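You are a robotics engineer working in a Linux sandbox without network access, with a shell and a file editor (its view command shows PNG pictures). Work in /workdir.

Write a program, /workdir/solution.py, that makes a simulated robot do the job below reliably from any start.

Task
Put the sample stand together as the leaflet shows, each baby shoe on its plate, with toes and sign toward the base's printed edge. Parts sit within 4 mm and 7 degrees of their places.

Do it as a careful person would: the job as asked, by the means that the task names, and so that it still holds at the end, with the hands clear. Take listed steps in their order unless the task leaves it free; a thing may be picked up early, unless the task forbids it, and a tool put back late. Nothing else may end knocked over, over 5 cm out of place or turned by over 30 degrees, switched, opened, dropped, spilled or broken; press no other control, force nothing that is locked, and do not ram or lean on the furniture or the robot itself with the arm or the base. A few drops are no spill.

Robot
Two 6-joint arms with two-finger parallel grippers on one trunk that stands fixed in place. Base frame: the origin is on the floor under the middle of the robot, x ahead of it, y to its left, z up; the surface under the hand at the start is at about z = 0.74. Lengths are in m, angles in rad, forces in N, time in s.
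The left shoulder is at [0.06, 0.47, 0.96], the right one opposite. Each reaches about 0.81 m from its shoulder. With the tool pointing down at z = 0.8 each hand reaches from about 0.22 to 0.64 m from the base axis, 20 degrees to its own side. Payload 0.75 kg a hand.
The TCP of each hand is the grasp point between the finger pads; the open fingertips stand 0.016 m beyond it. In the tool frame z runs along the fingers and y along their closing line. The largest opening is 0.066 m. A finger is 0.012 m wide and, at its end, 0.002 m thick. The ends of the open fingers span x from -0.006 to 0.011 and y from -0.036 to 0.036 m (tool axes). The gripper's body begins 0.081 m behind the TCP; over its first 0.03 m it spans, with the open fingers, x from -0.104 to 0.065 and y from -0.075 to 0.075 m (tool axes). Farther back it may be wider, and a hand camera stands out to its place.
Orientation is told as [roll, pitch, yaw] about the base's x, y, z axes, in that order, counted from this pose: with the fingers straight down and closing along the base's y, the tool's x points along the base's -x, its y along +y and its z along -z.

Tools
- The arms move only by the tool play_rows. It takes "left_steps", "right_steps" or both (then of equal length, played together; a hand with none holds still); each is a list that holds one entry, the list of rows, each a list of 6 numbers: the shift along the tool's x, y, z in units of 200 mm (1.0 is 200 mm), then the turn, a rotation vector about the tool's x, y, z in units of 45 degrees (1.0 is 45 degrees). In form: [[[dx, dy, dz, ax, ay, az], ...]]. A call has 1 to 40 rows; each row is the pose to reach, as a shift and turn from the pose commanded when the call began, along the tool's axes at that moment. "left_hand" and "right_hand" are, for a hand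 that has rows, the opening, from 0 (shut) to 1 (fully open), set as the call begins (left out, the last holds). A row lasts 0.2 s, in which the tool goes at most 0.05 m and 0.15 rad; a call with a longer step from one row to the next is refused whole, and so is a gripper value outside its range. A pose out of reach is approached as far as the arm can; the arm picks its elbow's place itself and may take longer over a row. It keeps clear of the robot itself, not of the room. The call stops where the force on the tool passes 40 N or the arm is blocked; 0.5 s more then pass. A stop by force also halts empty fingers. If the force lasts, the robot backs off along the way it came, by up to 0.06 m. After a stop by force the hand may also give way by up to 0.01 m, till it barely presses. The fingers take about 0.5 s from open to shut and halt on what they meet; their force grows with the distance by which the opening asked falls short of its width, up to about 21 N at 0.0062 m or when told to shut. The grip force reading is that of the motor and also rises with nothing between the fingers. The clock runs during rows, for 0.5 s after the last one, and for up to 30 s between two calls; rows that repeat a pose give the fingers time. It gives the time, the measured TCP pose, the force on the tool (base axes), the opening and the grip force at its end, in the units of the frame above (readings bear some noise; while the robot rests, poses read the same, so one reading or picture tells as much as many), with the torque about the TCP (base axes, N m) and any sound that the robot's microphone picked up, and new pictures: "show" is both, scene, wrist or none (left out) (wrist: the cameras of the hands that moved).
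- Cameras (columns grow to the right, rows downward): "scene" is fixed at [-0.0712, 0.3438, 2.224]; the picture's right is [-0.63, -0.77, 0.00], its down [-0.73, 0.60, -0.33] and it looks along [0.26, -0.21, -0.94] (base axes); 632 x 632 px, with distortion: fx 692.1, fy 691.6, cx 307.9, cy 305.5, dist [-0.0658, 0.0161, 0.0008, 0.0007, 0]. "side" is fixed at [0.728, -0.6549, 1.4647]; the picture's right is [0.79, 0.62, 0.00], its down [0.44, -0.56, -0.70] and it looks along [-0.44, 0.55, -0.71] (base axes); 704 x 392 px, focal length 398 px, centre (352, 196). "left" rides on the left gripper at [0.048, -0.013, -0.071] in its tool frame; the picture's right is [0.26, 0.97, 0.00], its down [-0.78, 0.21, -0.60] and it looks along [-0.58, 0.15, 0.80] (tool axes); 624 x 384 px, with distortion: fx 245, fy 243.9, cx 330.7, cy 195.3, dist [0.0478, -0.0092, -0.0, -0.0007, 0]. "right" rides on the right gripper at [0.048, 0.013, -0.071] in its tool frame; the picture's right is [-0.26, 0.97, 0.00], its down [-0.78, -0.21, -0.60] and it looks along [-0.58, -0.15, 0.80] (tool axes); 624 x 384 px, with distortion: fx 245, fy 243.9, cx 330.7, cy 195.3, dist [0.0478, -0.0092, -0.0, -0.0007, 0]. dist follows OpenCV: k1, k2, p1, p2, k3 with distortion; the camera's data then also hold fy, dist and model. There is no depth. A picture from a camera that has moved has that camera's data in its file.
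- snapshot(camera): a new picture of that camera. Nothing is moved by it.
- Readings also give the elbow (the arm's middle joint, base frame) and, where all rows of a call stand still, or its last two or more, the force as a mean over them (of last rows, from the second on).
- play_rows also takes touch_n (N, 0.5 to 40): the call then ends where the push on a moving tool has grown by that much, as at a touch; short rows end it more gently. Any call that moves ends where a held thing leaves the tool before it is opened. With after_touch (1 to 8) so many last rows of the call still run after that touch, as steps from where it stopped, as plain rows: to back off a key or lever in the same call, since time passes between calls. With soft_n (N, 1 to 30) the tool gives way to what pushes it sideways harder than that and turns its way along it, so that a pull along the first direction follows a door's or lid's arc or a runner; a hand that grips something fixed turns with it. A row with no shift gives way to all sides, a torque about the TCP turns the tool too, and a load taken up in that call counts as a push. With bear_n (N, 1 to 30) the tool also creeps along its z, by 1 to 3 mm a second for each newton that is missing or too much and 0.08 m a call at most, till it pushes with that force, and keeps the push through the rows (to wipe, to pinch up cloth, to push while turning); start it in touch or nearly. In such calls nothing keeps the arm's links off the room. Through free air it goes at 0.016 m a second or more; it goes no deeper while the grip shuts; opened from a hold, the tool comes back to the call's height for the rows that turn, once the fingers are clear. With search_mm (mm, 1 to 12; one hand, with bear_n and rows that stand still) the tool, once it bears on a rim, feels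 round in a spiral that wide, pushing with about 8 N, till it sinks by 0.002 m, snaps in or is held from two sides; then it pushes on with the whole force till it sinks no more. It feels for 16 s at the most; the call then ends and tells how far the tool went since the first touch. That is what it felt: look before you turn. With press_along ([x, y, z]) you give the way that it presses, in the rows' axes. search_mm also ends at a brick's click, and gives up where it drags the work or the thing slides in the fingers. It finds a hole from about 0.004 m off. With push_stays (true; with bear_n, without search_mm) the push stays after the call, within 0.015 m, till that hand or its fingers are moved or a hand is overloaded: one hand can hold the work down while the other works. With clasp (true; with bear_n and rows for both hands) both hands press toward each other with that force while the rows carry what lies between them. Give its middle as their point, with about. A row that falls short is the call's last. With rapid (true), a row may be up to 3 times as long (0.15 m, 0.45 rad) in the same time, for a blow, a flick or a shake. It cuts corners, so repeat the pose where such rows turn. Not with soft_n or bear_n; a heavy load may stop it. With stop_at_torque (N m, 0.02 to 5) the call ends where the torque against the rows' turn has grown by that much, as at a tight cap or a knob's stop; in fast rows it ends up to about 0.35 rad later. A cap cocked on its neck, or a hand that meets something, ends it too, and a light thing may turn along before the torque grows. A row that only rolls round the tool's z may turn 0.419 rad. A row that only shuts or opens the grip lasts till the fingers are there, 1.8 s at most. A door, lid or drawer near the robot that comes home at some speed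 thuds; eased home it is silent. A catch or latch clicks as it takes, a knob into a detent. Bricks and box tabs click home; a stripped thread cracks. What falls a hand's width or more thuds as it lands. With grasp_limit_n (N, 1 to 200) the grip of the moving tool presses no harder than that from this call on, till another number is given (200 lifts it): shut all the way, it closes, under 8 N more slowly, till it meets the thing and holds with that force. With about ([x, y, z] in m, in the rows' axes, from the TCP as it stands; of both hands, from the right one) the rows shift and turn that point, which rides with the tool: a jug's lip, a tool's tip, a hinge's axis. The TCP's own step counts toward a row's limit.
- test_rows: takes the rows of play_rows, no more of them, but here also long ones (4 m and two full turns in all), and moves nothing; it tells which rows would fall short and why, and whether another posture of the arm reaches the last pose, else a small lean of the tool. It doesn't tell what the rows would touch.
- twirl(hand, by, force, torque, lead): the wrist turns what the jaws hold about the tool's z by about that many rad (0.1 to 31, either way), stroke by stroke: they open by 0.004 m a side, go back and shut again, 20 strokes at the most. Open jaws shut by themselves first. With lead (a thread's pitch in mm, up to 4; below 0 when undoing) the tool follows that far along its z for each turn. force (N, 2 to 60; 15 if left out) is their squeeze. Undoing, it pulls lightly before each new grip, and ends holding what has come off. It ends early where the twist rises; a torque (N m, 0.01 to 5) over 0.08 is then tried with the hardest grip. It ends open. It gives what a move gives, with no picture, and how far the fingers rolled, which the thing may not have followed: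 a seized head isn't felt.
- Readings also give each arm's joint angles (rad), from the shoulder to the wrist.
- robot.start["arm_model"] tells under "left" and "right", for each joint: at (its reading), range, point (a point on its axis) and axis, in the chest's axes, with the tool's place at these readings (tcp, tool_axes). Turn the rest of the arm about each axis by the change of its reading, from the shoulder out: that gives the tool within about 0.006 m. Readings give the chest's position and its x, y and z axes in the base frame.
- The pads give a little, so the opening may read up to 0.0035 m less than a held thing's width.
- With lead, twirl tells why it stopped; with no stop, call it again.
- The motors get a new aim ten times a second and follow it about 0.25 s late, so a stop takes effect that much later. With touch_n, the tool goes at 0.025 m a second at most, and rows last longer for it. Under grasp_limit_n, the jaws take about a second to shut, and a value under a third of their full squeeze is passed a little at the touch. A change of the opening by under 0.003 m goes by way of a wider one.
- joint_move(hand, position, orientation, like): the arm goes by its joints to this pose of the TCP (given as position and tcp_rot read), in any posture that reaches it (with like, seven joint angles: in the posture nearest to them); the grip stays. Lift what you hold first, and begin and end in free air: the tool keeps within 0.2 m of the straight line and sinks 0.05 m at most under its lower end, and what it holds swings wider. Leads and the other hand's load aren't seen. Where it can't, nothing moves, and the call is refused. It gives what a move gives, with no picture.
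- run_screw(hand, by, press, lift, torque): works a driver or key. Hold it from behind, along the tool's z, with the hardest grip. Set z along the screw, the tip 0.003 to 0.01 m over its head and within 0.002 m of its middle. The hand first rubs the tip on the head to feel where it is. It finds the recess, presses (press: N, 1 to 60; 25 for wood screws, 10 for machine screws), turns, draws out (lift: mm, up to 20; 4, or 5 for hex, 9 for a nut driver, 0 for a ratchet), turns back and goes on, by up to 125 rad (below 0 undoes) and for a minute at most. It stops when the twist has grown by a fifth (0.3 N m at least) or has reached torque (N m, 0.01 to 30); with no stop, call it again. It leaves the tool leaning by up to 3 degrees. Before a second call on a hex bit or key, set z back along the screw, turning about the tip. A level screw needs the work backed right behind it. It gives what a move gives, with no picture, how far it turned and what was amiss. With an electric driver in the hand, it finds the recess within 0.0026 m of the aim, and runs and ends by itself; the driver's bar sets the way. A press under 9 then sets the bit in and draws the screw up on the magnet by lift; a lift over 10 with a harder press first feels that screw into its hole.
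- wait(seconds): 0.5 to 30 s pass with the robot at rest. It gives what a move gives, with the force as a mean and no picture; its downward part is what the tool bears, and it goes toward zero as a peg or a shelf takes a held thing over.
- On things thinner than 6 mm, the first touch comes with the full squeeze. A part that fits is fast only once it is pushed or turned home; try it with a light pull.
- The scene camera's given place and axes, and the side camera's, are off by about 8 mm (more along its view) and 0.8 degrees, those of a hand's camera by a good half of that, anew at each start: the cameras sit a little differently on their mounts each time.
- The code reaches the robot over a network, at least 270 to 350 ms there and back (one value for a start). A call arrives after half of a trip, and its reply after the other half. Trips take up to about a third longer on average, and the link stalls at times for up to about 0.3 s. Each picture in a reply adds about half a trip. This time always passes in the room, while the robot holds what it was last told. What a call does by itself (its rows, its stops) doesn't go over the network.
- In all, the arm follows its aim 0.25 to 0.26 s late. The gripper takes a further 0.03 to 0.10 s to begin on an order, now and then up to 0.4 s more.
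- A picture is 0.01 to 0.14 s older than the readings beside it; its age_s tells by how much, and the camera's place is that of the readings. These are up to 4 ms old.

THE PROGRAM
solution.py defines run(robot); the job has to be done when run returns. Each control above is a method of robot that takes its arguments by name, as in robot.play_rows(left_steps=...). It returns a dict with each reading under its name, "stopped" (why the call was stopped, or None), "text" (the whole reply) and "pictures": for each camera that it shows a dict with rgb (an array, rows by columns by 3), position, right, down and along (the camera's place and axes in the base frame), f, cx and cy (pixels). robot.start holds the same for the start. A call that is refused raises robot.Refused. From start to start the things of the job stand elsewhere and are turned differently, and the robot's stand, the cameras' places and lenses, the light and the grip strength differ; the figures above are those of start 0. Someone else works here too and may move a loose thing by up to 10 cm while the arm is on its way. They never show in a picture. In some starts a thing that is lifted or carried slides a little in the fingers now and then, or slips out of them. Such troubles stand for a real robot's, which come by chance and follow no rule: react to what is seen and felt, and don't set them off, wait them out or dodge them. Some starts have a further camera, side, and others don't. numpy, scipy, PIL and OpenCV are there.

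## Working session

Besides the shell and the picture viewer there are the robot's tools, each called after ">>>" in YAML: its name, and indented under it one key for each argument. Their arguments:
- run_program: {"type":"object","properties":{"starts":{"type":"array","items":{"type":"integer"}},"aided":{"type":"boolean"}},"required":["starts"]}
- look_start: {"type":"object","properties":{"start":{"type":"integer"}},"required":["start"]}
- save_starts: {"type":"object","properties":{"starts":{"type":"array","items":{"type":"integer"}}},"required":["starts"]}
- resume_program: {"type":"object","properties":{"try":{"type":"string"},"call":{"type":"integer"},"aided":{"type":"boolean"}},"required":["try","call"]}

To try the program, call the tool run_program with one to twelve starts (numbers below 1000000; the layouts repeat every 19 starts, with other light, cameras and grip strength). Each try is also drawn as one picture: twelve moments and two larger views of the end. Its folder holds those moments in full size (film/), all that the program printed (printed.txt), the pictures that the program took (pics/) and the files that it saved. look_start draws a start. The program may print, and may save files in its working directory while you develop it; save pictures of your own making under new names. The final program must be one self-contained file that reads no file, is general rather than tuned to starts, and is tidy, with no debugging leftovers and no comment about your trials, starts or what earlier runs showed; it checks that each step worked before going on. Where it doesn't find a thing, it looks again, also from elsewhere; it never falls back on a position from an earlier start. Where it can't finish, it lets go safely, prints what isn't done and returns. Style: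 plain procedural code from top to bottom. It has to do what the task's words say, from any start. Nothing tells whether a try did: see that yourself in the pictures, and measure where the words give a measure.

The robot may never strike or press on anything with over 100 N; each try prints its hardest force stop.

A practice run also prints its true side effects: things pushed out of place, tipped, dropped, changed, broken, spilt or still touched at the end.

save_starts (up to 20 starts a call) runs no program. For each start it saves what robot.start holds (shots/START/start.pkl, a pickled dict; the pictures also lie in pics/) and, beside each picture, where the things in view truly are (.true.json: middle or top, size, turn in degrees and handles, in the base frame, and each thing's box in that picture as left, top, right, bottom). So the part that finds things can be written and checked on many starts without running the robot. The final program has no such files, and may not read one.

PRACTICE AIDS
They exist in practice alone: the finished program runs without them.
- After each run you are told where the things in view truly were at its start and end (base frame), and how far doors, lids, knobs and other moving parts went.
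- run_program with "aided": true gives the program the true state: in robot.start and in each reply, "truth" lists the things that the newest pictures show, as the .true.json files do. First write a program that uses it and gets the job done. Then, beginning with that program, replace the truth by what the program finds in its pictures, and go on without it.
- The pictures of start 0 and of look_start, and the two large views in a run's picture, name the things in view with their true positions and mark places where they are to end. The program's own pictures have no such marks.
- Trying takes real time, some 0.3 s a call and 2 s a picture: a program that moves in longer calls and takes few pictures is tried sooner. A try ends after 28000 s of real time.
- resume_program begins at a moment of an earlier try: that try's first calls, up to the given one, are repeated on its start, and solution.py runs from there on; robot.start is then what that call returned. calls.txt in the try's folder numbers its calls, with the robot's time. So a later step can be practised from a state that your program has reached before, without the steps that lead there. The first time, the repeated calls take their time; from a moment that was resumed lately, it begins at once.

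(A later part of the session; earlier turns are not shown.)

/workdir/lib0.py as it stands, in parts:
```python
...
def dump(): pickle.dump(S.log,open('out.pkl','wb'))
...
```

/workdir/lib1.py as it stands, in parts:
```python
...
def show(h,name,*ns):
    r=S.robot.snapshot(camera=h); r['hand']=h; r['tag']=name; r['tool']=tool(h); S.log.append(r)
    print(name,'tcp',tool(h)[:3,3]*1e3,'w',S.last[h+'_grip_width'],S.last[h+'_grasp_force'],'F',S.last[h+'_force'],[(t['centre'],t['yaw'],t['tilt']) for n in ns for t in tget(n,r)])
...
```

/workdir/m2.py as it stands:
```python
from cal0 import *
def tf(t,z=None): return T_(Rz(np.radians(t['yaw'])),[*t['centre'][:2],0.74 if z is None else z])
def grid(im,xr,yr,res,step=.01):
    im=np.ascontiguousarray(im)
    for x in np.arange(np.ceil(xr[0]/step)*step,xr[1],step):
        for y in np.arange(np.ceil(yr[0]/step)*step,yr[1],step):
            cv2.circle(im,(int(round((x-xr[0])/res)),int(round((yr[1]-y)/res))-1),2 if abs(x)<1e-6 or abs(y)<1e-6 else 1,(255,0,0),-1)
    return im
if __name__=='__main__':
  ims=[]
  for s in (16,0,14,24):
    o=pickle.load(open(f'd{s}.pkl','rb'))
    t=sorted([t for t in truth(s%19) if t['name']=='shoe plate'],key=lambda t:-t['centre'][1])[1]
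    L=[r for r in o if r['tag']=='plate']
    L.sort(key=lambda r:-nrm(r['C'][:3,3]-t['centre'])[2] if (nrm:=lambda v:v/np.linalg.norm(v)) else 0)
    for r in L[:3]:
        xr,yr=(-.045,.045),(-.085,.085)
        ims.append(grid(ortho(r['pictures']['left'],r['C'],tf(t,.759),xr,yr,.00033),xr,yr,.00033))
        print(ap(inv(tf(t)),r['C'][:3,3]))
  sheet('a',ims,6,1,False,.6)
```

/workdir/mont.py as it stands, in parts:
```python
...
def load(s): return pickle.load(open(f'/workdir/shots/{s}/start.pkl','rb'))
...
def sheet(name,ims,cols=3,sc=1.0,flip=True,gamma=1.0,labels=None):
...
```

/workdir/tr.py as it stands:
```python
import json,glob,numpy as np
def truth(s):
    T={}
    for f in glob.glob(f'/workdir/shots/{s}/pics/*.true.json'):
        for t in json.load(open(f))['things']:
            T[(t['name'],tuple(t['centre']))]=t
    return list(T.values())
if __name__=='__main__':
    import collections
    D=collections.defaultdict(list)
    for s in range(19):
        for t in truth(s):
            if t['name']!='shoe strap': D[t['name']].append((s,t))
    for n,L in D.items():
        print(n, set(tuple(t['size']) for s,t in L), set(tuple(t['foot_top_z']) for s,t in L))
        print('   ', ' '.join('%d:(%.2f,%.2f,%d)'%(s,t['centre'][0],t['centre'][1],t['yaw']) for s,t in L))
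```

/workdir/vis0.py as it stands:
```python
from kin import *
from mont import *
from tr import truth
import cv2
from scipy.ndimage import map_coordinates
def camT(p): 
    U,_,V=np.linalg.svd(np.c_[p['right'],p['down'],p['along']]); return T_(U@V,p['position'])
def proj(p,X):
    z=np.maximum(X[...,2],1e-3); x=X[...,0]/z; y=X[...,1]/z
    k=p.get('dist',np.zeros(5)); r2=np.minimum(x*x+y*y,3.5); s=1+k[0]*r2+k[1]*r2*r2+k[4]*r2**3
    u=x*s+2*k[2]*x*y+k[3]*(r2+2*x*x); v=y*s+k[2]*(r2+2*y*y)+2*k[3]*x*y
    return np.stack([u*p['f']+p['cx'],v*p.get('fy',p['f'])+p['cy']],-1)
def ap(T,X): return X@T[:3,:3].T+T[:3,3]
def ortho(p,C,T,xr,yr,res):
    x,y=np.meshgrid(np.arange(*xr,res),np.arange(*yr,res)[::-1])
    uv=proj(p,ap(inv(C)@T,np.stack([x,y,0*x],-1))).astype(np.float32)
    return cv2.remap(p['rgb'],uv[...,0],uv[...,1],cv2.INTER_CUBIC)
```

View /workdir/v/a.png

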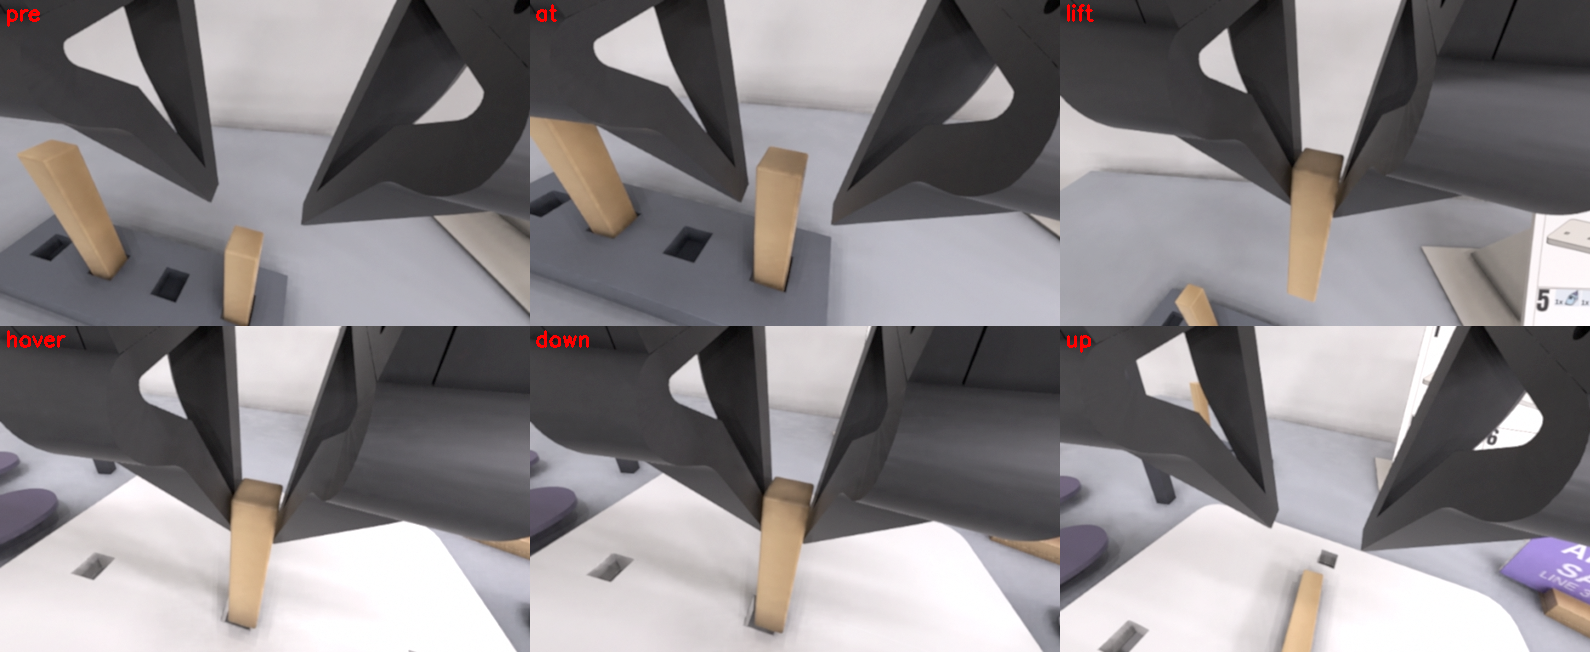

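```bash
cd /workdir; cat > m8.py <<'E'
from m2 import *
nrm=lambda v:v/np.linalg.norm(v)
V=[]
for s in (16,0,14,24):
    o=pickle.load(open(f'd{s}.pkl','rb'))
    for t in truth(s%19):
      if 'baby' in t['name']:
        for r in o:
            if r['tag'] in('shoe','sign'):
                p=r['pictures']['right']; X=inv(r['C'])@tf(t); c=inv(X)[:3,3]
                Q=ap(X,np.array([[0,-.07,.06],[0,.07,0],[0,0,.06],[0,-.07,0]])); uv=proj(p,Q)
                if (Q[:,2]>.05).all() and (uv>5).all() and (uv[:,0]<619).all() and (uv[:,1]<175).all() and np.linalg.norm(c)<.3: V.append((p,r['C'],tf(t),c,t['name'],s))
print(len(V))
V.sort(key=lambda v:-nrm(v[3])[2]); ims=[]
for p,C,T,c,n,s in V[:4]:
    xr,yr=(-.09,.09),(-.045,.045); print(n,s,c*1e3); ims.append(grid(ortho(p,C,T@T_(Rz(np.pi/2),[0,0,.01]),xr,yr,.00025),xr,yr,.00025))
V.sort(key=lambda v:-abs(nrm(v[3])[0]))
for p,C,T,c,n,s in V[:4]:
    xr,yr=(-.09,.09),(-.015,.075); print(n,s,c*1e3); ims.append(grid(ortho(p,C,T@T_(np.array([[0,0,1],[1,0,0],[0,1,0]])),xr,yr,.00025),xr,yr,.00025))
sheet('a',ims,2,1,False,.8)
E
python m8.py
```

```text
34
yellow baby shoe 14 [ -5.19 -20.84 218.59]
yellow baby shoe 0 [-11.09  25.1  233.5 ]
yellow baby shoe 14 [ 28.46  16.72 245.42]
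yellow baby shoe 0 [  3.21 -30.81 222.28]
yellow baby shoe 24 [-159.67   18.16  127.91]
yellow baby shoe 14 [-169.47   17.72  150.66]
yellow baby shoe 24 [158.92  68.41 146.87]
yellow baby shoe 16 [144.3    9.11 154.29]
```

View /workdir/v/a.png

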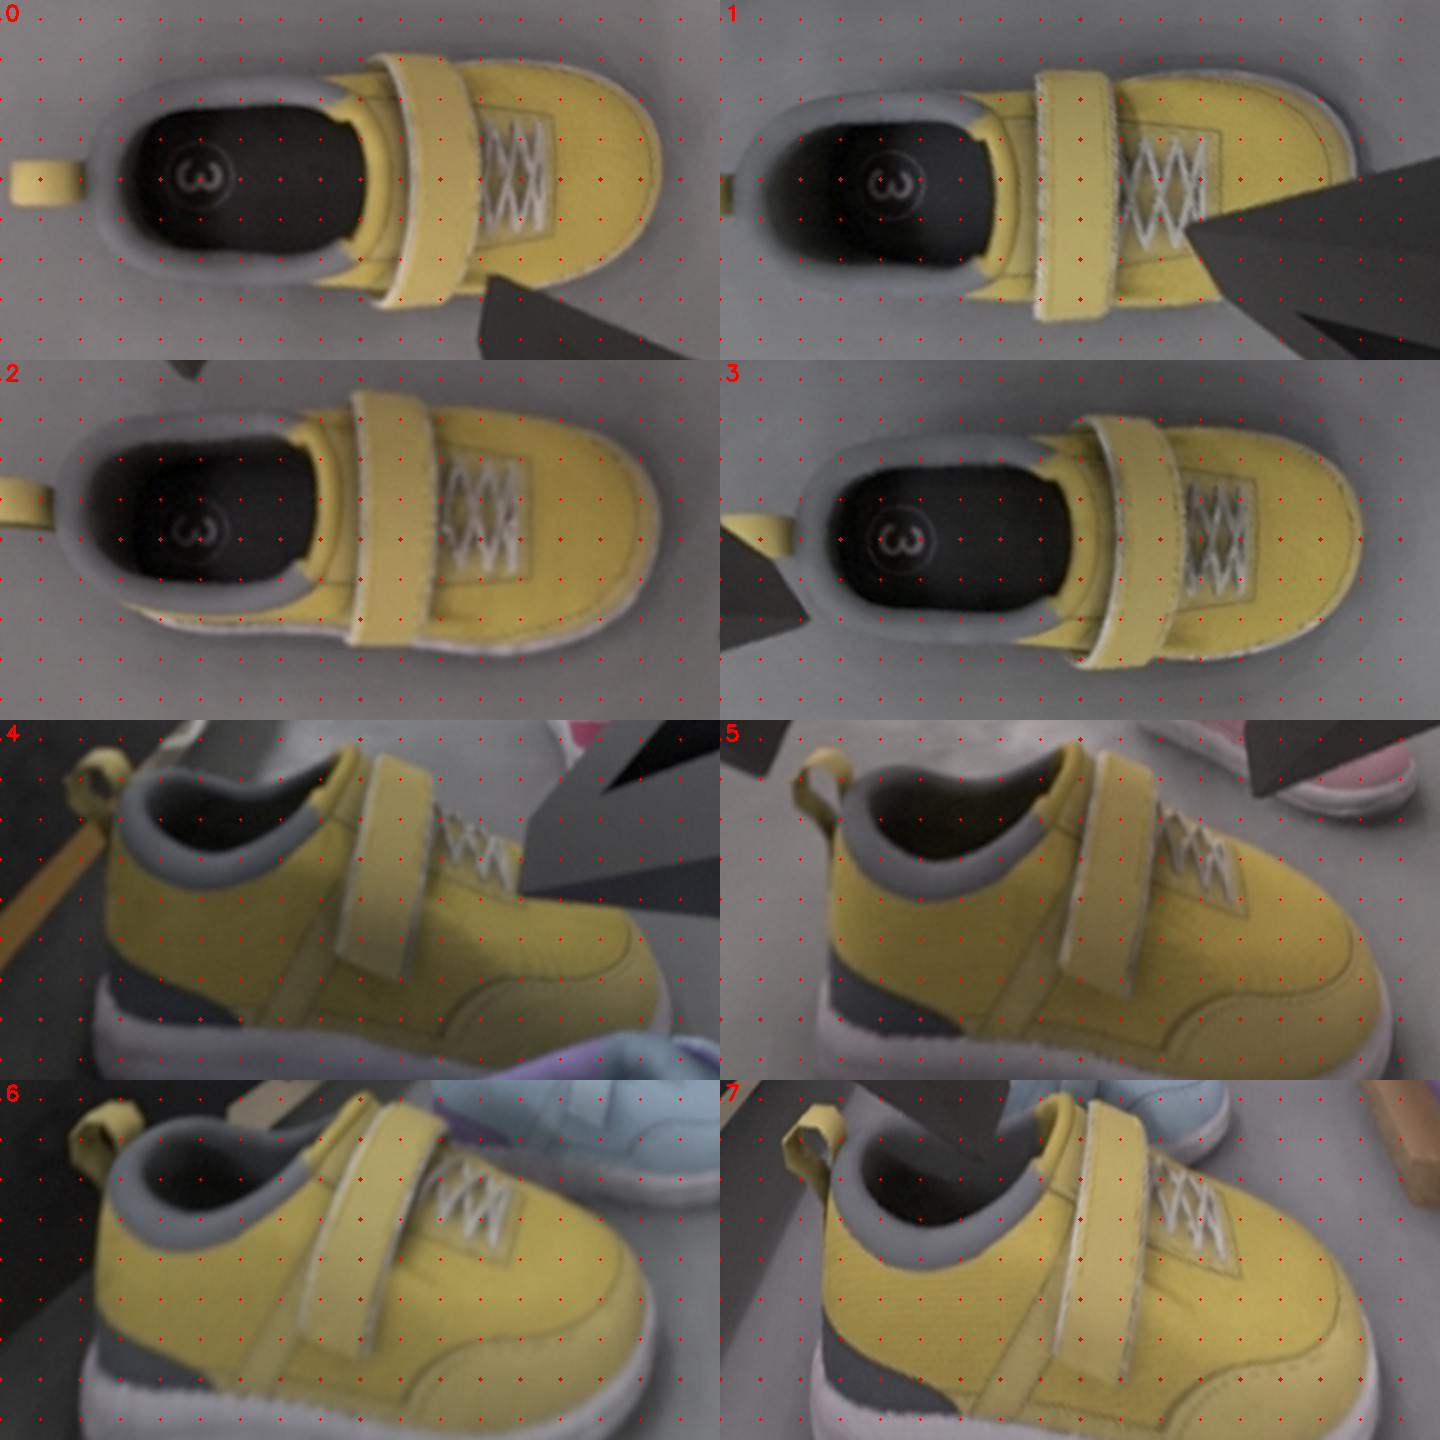

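```bash
mkdir -p /workdir/src; cd /workdir; cat > src/a_geometry.py <<'E'
"""Put the sample stand together: posts, sign post, plates, baby shoes and sign.

One Kalman filter holds the errors of the arms and the cameras and the pose of every
thing. Things are found by their colour and measured by fitting their outlines to the
pictures. Each part is picked, passed on if one hand can't do it all, lined up under the
hand's camera, set in gently and checked.
"""
from types import SimpleNamespace as Bag

import cv2
import numpy as np
from scipy.spatial import ConvexHull
from scipy.spatial.transform import Rotation

TABLE = 0.74
SIDES = ("left", "right")
X, Y, Z = np.eye(3)
RANDOM = np.random.default_rng(1)


# ---------------------------------------------------------------- poses


def pose(rotation=np.eye(3), position=(0, 0, 0)):
    rotation, position = np.asarray(rotation), np.asarray(position)
    out = np.zeros(np.broadcast_shapes(rotation.shape[:-2], position.shape[:-1]) + (4, 4))
    out[..., :3, :3], out[..., :3, 3], out[..., 3, 3] = rotation, position, 1
    return out


def shift(x=0.0, y=0.0, z=0.0):
    return pose(position=np.stack(np.broadcast_arrays(x, y, z), -1))


def turn(axis, angle):
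    """The pose that turns about a unit axis; angle may be an array."""
    angle = np.asarray(angle, float)[..., None, None]
    k = skew(axis)
    return pose(np.eye(3) + np.sin(angle) * k + (1 - np.cos(angle)) * (k @ k))


def skew(v):
    return np.array([[0, -v[2], v[1]], [v[2], 0, -v[0]], [-v[1], v[0], 0]])


def unit(v):
    return v / (np.linalg.norm(v, axis=-1, keepdims=True) + 1e-12)


def inverse(a):
    back = np.swapaxes(a[..., :3, :3], -1, -2)
    return pose(back, -(back @ a[..., :3, 3:])[..., 0])


def apply(a, points):
    return points @ np.swapaxes(a[..., :3, :3], -1, -2) + a[..., None, :3, 3]


def from_twist(twist):
    """A twist is a rotation vector followed by a shift."""
    return pose(Rotation.from_rotvec(twist[:3]).as_matrix(), twist[3:6])


def to_twist(a):
    return np.r_[Rotation.from_matrix(a[:3, :3]).as_rotvec(), a[:3, 3]]


def adjoint(a):
    out = np.zeros((6, 6))
    out[:3, :3] = out[3:, 3:] = a[:3, :3]
    out[3:, :3] = skew(a[:3, 3]) @ a[:3, :3]
    return out


def apart(a, b):
    """Distance and angle between two poses."""
    twist = to_twist(inverse(a) @ b)
    return np.linalg.norm(twist[3:]), np.linalg.norm(twist[:3])


def straight(a, b, step, angle_step=0.1):
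    """Poses on the straight way from a (left out) to b."""
    twist = to_twist(inverse(a) @ b)
    distance, angle = apart(a, b)
    count = max(1, int(np.ceil(max(distance / step, angle / angle_step))))
    return np.array([a @ from_twist(twist * k / count) for k in range(1, count + 1)])


# ---------------------------------------------------------------- arm kinematics

SHOULDER = {"left": np.array([0.06, 0.47, 0.96]), "right": np.array([0.06, -0.47, 0.96])}
UPPER_ARM, FOREARM, HAND = np.array([0.05955, 0, 0.3]), 0.3, 0.1998
JOINT_AXES = (Z, Y, Y, Z, Y, Z)
JOINT_LOW = np.array([-2.2, -1.4, 0.40, -2.0, 0.25, -2.92])
JOINT_HIGH = np.array([2.2, 1.17, 2.85, 2.0, 2.08, 2.92])
TOOL_DOWN = turn(Y, np.pi)


def links(side, q):
    """The frames of the six joints and of the TCP."""
    frame, frames = pose(position=SHOULDER[side]), []
    for j, before in enumerate((0 * Z, 0 * Z, UPPER_ARM, FOREARM * Z, 0 * Z, 0 * Z)):
        frame = frame @ pose(position=before) @ turn(JOINT_AXES[j], q[..., j])
        frames.append(frame)
    return frames + [frame @ shift(z=HAND)]


def forward(side, q):
    return links(side, q)[-1]


def solve(side, tcp):
    """Joint angles for TCP poses; the elbow is straight where a pose is too far."""
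    wrist = tcp[..., :3, 3] - tcp[..., :3, 2] * HAND - SHOULDER[side]
    out, upper = np.hypot(wrist[..., 0], wrist[..., 1]), np.linalg.norm(UPPER_ARM)
    offset = np.arctan2(UPPER_ARM[0], UPPER_ARM[2])
    cosine = (out**2 + wrist[..., 2] ** 2 - upper**2 - FOREARM**2) / (2 * upper * FOREARM)
    bend = np.arccos(np.clip(cosine, -1, 1))
    waist, elbow = np.arctan2(wrist[..., 1], wrist[..., 0]), bend + offset
    shoulder = np.arctan2(out, wrist[..., 2]) - offset
    shoulder -= np.arctan2(FOREARM * np.sin(bend), upper + FOREARM * np.cos(bend))
    m = turn(Y, -shoulder - elbow) @ turn(Z, -waist) @ tcp
    roll, pitch = np.arctan2(m[..., 1, 2], m[..., 0, 2]), np.arccos(np.clip(m[..., 2, 2], -1, 1))
    return np.stack([waist, shoulder, elbow, roll, pitch, np.arctan2(m[..., 2, 1], -m[..., 2, 0])], -1)


def joint_room(q):
    return np.minimum(q - JOINT_LOW, JOINT_HIGH - q).min(-1)


def joint_twists(side, q):
    """Columns: the twist of the hand, in the base frame, for each joint."""
    return np.array([adjoint(f)[:, :3] @ axis for f, axis in zip(links(side, q), JOINT_AXES)]).T


E
cat > src/b_shapes.py <<'E'
# ---------------------------------------------------------------- shapes
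# A thing's frame has its origin under its middle, z up, toes along +y and print facing -y.


def box(x, y, z, bevel=0.0):
    """Corner points of a box; x and y are widths or ranges, z is a range."""
    x, y = [(-s / 2, s / 2) if np.isscalar(s) else s for s in (x, y)]
    points = []
    for inset in ((bevel, 0), (0, bevel)):
        points += [(a, b, c) for a in (x[0] + inset[0], x[1] - inset[0])
                   for b in (y[0] + inset[1], y[1] - inset[1]) for c in z]
    return np.unique(points, axis=0)


def slab(outline, levels):
    """Points of a prism from rows of (y, half width)."""
    return np.array([(s * w, y, z) for y, w in outline for s in (-1, 1) for z in levels])


def arches(rows):
    """Points of arches across x from rows of (y, half width, foot, shoulder, top)."""
    points = []
    for y, w, foot, shoulder, top in rows:
        points += [(w * np.cos(a), y, shoulder + (top - shoulder) * np.sin(a)) for a in np.linspace(0, np.pi, 11)]
        points += [(-w, y, foot), (w, y, foot)]
    return np.array(points)


def mirrored(points):
    return np.vstack([points, np.multiply(points, (-1, 1, 1))])


def spaced(a, b, step):
    count = max(1, int(round(np.linalg.norm(b - a) / step)))
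    return [a + (b - a) * (k + 0.5) / count for k in range(count)]


def make_shape(colour, solids, creased=(), rims=(), step=0.003, slack=0.0002):
    """A union of convex solids with sample points on its edges.

    creased lists the solids whose sharp edges show. rims are level lines with the bright
    face on their left; a shape that has them is measured by them alone. slack is how far
    the true outline may be from the model's.
    """
    planes, edges = [], []
    for index, points in enumerate(solids):
        hull = ConvexHull(points)
        planes.append(np.unique(hull.equations.round(7), axis=0))
        for i, j in [(i, j) for i, near in enumerate(hull.neighbors) for j in near if i < j and not rims]:
            first, second = hull.equations[i, :3], hull.equations[j, :3]
            a, b = points[np.intersect1d(hull.simplices[i], hull.simplices[j])]
            if first @ second < 0.99999 and np.linalg.norm(b - a) > 0.0012:
                sharp = index in creased and first @ second < 0.3
                edges += [np.r_[p, unit(b - a), first, second, sharp, index] for p in spaced(a, b, step)]
    for a, b, gap in rims:
        edges += [np.r_[p, unit(b - a), np.cross(unit(b - a), Z), Z, 1, -1] for p in spaced(a, b, gap)]
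    boxes = np.array([(p.min(0), p.max(0)) for p in solids])
    return Bag(colour=colour, solids=solids, planes=planes, edges=np.array(edges), rimmed=bool(rims), slack=slack,
               boxes=boxes, low=boxes[:, 0].min(0), high=boxes[:, 1].max(0), corners=np.vstack(solids))


BASE_TOP, HOLE, HOLE_FLOOR = 0.024, 0.0175, 0.005
HOLES = {"short post": (-0.1, -0.025), "medium post": (0, -0.025), "long post": (0.1, -0.025), "sign post": (0, 0.081)}
POST, POST_LENGTH = 0.016, {"short post": 0.055, "medium post": 0.085, "long post": 0.115}
SOCKET_DEPTH, PLATE_TOP = 0.013, 0.019
SLOT_FLOOR, SIGN_POST_TOP = 0.166, 0.182
SOLE = [(-0.07, 0.007), (-0.0675, 0.0145), (-0.063, 0.020), (-0.054, 0.0243), (-0.04, 0.0255), (-0.015, 0.0255),
        (0.0, 0.0272), (0.015, 0.0302), (0.03, 0.031), (0.043, 0.0295), (0.055, 0.0255), (0.063, 0.019),
        (0.068, 0.0105), (0.07, 0.003)]


def base_shape():
    rims = []
    for k in range(4):
        spin, (w, d) = turn(Z, k * np.pi / 2), ((0.15, 0.105), (0.105, 0.15))[k % 2]
        rims.append((*apply(spin, np.array([(0.022 - w, -d, BASE_TOP), (w - 0.022, -d, BASE_TOP)])), 0.006))
        side = apply(spin, np.array([(0.006, -HOLE / 2, BASE_TOP), (-0.006, -HOLE / 2, BASE_TOP)]))
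        rims += [(*(side + (x, y, 0)), 0.002) for x, y in HOLES.values()]
    return make_shape("white", [box(0.3, 0.21, (0, BASE_TOP), 0.012)], rims=rims)


def plate_shape():
    deck = (PLATE_TOP - 0.006, PLATE_TOP)
    solids = [slab(SOLE[:6], deck), slab(SOLE[5:7], deck), slab(SOLE[6:], deck),
              slab(SOLE[:4], (deck[0], 0.025)), box(0.026, 0.026, (0, deck[0]))]
    return make_shape("plate", solids, creased=(0, 1, 2), slack=0.0003)


def shoe_shape(colour):
    heel = np.vstack([slab([(y + 0.0025, w - 0.002) for y, w in SOLE[:6]], (0.002, 0.011)),
                      mirrored([(0.005, -0.063, 0.054), (0.012, -0.059, 0.054), (0.019, -0.05, 0.05),
                                (0.021, -0.035, 0.045), (0.021, -0.015, 0.047), (0.005, -0.0655, 0.03)])])
    instep = arches([(-0.013, 0.0235, 0.002, 0.03, 0.058), (-0.004, 0.0245, 0.002, 0.025, 0.065),
                     (0.02, 0.0285, 0.002, 0.012, 0.05)])
    toe = arches([(0.02, 0.0285, 0.002, 0.012, 0.05), (0.032, 0.029, 0.002, 0.012, 0.044),
                  (0.044, 0.027, 0.003, 0.012, 0.038), (0.054, 0.0225, 0.004, 0.012, 0.033),
                  (0.062, 0.015, 0.005, 0.012, 0.026), (0.0675, 0.004, 0.006, 0.012, 0.017)])
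    strap = arches([(-0.003, 0.028, 0.03, 0.033, 0.063), (0.013, 0.029, 0.028, 0.031, 0.057)])
    tab = box(0.009, (-0.076, -0.064), (0.053, 0.065))
    return make_shape(colour, [heel, instep, toe, strap, tab], step=0.004, slack=0.0007)


SHAPES = {name: make_shape("wood", [box(POST, POST, (0, length), 0.0006)], step=0.002)
          for name, length in POST_LENGTH.items()}
SHAPES["base"] = base_shape()
SHAPES["plate"] = plate_shape()
SHAPES["sign post"] = make_shape("black", [
    box(POST, POST, (0, 0.16), 0.0006), box(0.04, 0.0145, (0.16, SLOT_FLOOR)),
    box(0.04, (-0.00725, -0.00325), (SLOT_FLOOR, SIGN_POST_TOP)),
    box(0.04, (0.00325, 0.00725), (SLOT_FLOOR, SIGN_POST_TOP))], creased=(2, 3), step=0.002)
SHAPES["sign"] = make_shape("sign", [box(0.15, 0.005, (0, 0.07))], creased=(0,))
SHAPES["rack"] = make_shape("slate", [box(0.21, 0.06, (0, 0.02))], creased=(0,), step=0.005, slack=0.0005)
SHAPES["block"] = make_shape("wood", [box(0.08, 0.05, (0, 0.018))], slack=0.0005)
for shoe_colour in ("yellow", "pink", "blue"):
    SHAPES[shoe_colour + " shoe"] = shoe_shape(shoe_colour)

# The finger on the +y side of the shut hand: its solids, and straight edges with their outward sides.
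FINGER = make_shape("black", [
    np.array([(8.5, 0, 15.8), (-1.4, 0, 15.4), (8.5, 2.2, 15.8), (-1.4, 2.2, 15.4), (18.6, 24.4, -35),
              (18.6, 6, -38), (-29, 7.7, -60), (-29, 25, -60), (18, 7, -62), (18, 25, -62)]) / 1000,
    np.array([(20 + 4.5 * np.sin(a), y, -50 + 11 * np.cos(a)) for a in np.linspace(0, 2 * np.pi, 13)[1:]
              for y in (6.2, 25.2)]) / 1000,
    box((-0.033, 0.0205), (0.007, 0.026), (-0.095, -0.059))])
FINGER_EDGES = [((0.0092, 0.0037, 0.0116), (0.0170, 0.0210, -0.0277), Y),
                ((-0.0036, 0.0006, 0.0094), (-0.0277, 0.0073, -0.0564), -X),
                ((0.0062, 0.0, 0.01565), (0.0008, -0.0001, 0.01542), Z)]


E
cat > c1.py <<'E'
import pickle,glob,json
from mont import *
from tr import truth
exec(open('src/a_geometry.py').read()); exec(open('src/b_shapes.py').read())
from vis0 import proj
np.set_printoptions(precision=2,suppress=True,linewidth=170)
for s in (16,0,14,24):
    o=pickle.load(open(f'd{s}.pkl','rb'))
    for h in SIDES:
        R=[]
        for r in o:
            if r['hand']==h and r['tag']=='cal':
                p=r['pictures'][h]; g=np.array([(x,y,0) for x in np.linspace(-.13,.13,12) for y in np.linspace(-.05,.09,8)])
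                uv=proj(p,apply(inverse(r['C'])@r['B'],g)).astype(int); k=(uv>0).all(1)&(uv[:,0]<624)&(uv[:,1]<110)
                if k.sum()>10: c=np.median(p['rgb'][uv[k,1],uv[k,0]],0); R.append(f'{c[1]:.0f}({np.log(c[0]/c[1])*100:.0f},{np.log(c[2]/c[1])*100:.0f})')
        print(s,h,*R)
print({k:(len(s.edges),[len(p) for p in s.planes]) for k,s in SHAPES.items()})
E
python c1.py
```

```text
16 left 188(4,2) 180(4,1) 193(4,1) 224(3,2) 190(4,2) 194(4,2) 198(4,2) 212(3,2) 174(3,1) 194(3,2) 190(3,2) 207(4,2)
16 right 143(6,0) 146(6,-1) 138(6,-1) 161(5,-1) 149(6,-1) 148(6,-1) 135(6,-1) 151(6,-1) 150(6,-1) 149(6,-1) 151(6,-1)
0 left 161(16,-9) 158(16,-9) 153(16,-10) 145(16,-9) 156(16,-10) 160(16,-9) 144(17,-10) 144(16,-11) 164(16,-10) 160(16,-9)
0 right 141(3,-3) 163(4,-2) 168(3,-3) 146(3,-3) 151(4,-3) 148(3,-3) 153(3,-3) 147(3,-3) 132(4,-3) 151(3,-3) 141(3,-2)
14 left 176(3,-3) 164(3,-4) 152(3,-4) 155(4,-2) 148(3,-4) 147(3,-4) 160(3,-3) 161(3,-3) 164(4,-3) 160(3,-4) 158(3,-3) 150(3,-3)
14 right 138(9,-3) 139(8,-4) 119(9,-4) 139(9,-3) 136(8,-5) 145(9,-4) 130(9,-3) 140(8,-4) 140(9,-4)
24 left 159(-1,1) 167(-1,2) 156(-1,2) 143(-1,2) 170(-1,2) 154(-1,3) 148(-2,2) 154(-1,2) 154(-1,2) 137(-1,1) 143(-1,1) 157(-1,2)
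24 right 159(2,-1) 147(3,-1) 166(2,-2) 156(2,-1) 151(1,-2) 158(2,-1) 151(2,-1) 124(2,-2) 149(2,-1) 156(2,-1) 150(3,-1)
{'short post': (280, [10]), 'medium post': (392, [10]), 'long post': (520, [10]), 'base': (238, [10]), 'plate': (624, [14, 6, 18, 10, 6]), 'sign post': (1056, [10, 6, 6, 6]), 'sign': (300, [6]), 'rack': (232, [6]), 'block': (200, [6]), 'yellow shoe': (1512, [39, 43, 103, 25, 6]), 'pink shoe': (1512, [39, 43, 103, 25, 6]), 'blue shoe': (1512, [39, 43, 103, 25, 6])}
```

```bash
cd /workdir; cat > c2.py <<'E'
import pickle,glob,json
from mont import *
from tr import truth
exec(open('src/a_geometry.py').read()); exec(open('src/b_shapes.py').read())
from vis0 import proj
np.set_printoptions(precision=2,suppress=True,linewidth=170)
NM={'stand base':'base','shoe plate':'plate','purple sign':'sign','sign block':'block','post rack':'rack','yellow baby shoe':'yellow shoe','pink baby shoe':'pink shoe','light blue baby shoe':'blue shoe'}
def tpose(t):
    n=NM.get(t['name'],t['name']); s=SHAPES[n]; c=(s.low+s.high)/2
    return n,pose(position=t['centre'])@turn(Z,np.radians(t['yaw']))@pose(position=-c)
def cast(planes,o,d):
    den=d@planes[:,:3].T; t=-(planes[:,:3]@o+planes[:,3])/np.where(np.abs(den)<1e-9,1e-9,den)
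    a=np.where(den<0,t,-9).max(1); b=np.where(den>=0,t,9).min(1); return np.where((a<b)&(b>0),a,9)
if __name__=='__main__':
  F={}
  for s in (16,0,14,24):
    o=pickle.load(open(f'd{s}.pkl','rb')); T={}
    for r in o:
        for t in r.get('truth',[]):
            if 'size' in t and t['name']!='leaflet': T[t['name'],tuple(t['centre'])]=t
    print(s,[t for r in o for t in r.get('truth',[]) if t['name']=='leaflet'][:1])
    for h in SIDES:
        G={}
        for r in o:
            if r['hand']==h and r['tag'] not in('finger','') and h in r['pictures']:
                p=r['pictures'][h]; g=np.stack(np.meshgrid(np.arange(0,624,3),np.arange(0,384,3)),-1).astype(np.float32)
                d=cv2.undistortPoints(g.reshape(-1,1,2),np.array([[p['f'],0,p['cx']],[0,p['fy'],p['cy']],[0,0,1]]),np.array(p['dist']))[:,0]; d=np.c_[d,np.ones(len(d))]
                C=r['C']; dw=d@C[:3,:3].T; tt=(TABLE-C[2,3])/np.minimum(dw[:,2],-1e-6); P=C[:3,3]+dw*tt[:,None]
                Zs=[np.where((P[:,0]>.3)&(P[:,0]<.55)&(P[:,1]>-.4)&(P[:,1]<.6),tt,9)]; N=['table']
                for t in T.values():
                    n,Q=tpose(t); A=inverse(Q)@C; Zs.append(np.min([cast(pl,A[:3,3],d@A[:3,:3].T) for pl in SHAPES[n].planes],0)); N.append(n)
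                for sg in(1,-1):
                    A=shift(y=-r[h+'_grip_width']/2)@np.diag([1,sg,1,1])@r['mount']; Zs.append(np.min([cast(pl,A[:3,3],d@A[:3,:3].T) for pl in FINGER.planes],0)); N.append('finger')
                Zs=np.array(Zs); lab=np.where(Zs.min(0)<.5,Zs.argmin(0),-1).reshape(g.shape[:2]); im=cv2.GaussianBlur(p['rgb'],(0,0),1)[::3,::3]
                for i,n in enumerate(N): G.setdefault(n,[]).append(im[cv2.erode((lab==i).astype(np.uint8),np.ones((3,3)))>0])
        G={n:np.vstack(v).astype(float) for n,v in G.items()}; w=np.median(G['base'],0)
        for n,v in G.items():
            if len(v)>100:
                L=np.log((v+8)/(w+8)); F.setdefault(n,[]).append(np.c_[L[:,0]-L[:,1],L[:,2]-L[:,1],L[:,1]][RANDOM.integers(0,len(v),2000)])
  for n,v in F.items():
    v=np.vstack(v); print(f'{n:12}',*[np.percentile(v[:,k],[3,15,50,85,97]) for k in range(3)])
  pickle.dump(F,open('col.pkl','wb'))
E
python c2.py
```

```text
16 [{'name': 'leaflet', 'centre': [0.656, -0.178, 0.873], 'size': [0.42, 0.193, 0.265], 'yaw': -86.0, 'tilt': 0, 'foot_top_z': [0.74, 1.005]}]
0 []
14 [{'name': 'leaflet', 'centre': [0.759, -0.24, 0.873], 'size': [0.42, 0.193, 0.265], 'yaw': -97.0, 'tilt': 0, 'foot_top_z': [0.74, 1.005]}]
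24 [{'name': 'leaflet', 'centre': [0.672, -0.05, 0.873], 'size': [0.42, 0.193, 0.265], 'yaw': -86.0, 'tilt': 0, 'foot_top_z': [0.74, 1.005]}]
table        [-0.04 -0.03 -0.03 -0.02 -0.01] [0.03 0.04 0.05 0.06 0.07] [-0.93 -0.6  -0.4  -0.28 -0.19]
base         [-0.01 -0.01 -0.    0.01  0.01] [-0.02 -0.01 -0.    0.01  0.03] [-0.51 -0.12  0.    0.08  0.13]
short post   [0.05 0.18 0.21 0.23 0.25] [-0.36 -0.34 -0.3  -0.25 -0.04] [-1.12 -0.88 -0.65 -0.49 -0.39]
plate        [0.03 0.04 0.06 0.08 0.09] [0.13 0.16 0.2  0.22 0.25] [-1.49 -1.2  -1.04 -0.87 -0.67]
yellow shoe  [-0.06 -0.01  0.08  0.1   0.11] [-0.69 -0.65 -0.44  0.04  0.11] [-2.09 -1.01 -0.54 -0.16 -0.03]
medium post  [0.16 0.18 0.2  0.22 0.23] [-0.35 -0.34 -0.31 -0.28 -0.24] [-1.01 -0.81 -0.56 -0.38 -0.26]
pink shoe    [0.   0.05 0.23 0.31 0.72] [0.03 0.05 0.08 0.13 0.31] [-1.61 -1.11 -0.56 -0.25 -0.07]
long post    [0.1  0.17 0.19 0.21 0.22] [-0.35 -0.33 -0.29 -0.27 -0.11] [-0.93 -0.71 -0.54 -0.39 -0.29]
blue shoe    [-0.18 -0.17 -0.15  0.02  0.1 ] [0.06 0.1  0.14 0.33 0.57] [-1.77 -0.88 -0.51 -0.15  0.01]
sign post    [-0.04 -0.02 -0.01  0.01  0.04] [-0.    0.02  0.05  0.07  0.09] [-2.24 -1.58 -1.39 -1.24 -0.96]
sign         [0.   0.04 0.1  0.13 0.15] [0.   0.19 0.37 0.48 0.5 ] [-0.87 -0.69 -0.49 -0.17 -0.01]
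block        [0.16 0.17 0.2  0.22 0.24] [-0.28 -0.27 -0.24 -0.2  -0.14] [-1.35 -0.92 -0.64 -0.46 -0.36]
rack         [-0.07 -0.06 -0.04 -0.03 -0.01] [0.05 0.07 0.08 0.1  0.12] [-1.58 -1.2  -0.97 -0.83 -0.76]
finger       [-0.04 -0.02  0.    0.02  0.05] [-0.04 -0.02  0.01  0.04  0.06] [-2.12 -1.81 -1.54 -1.08 -0.03]
```

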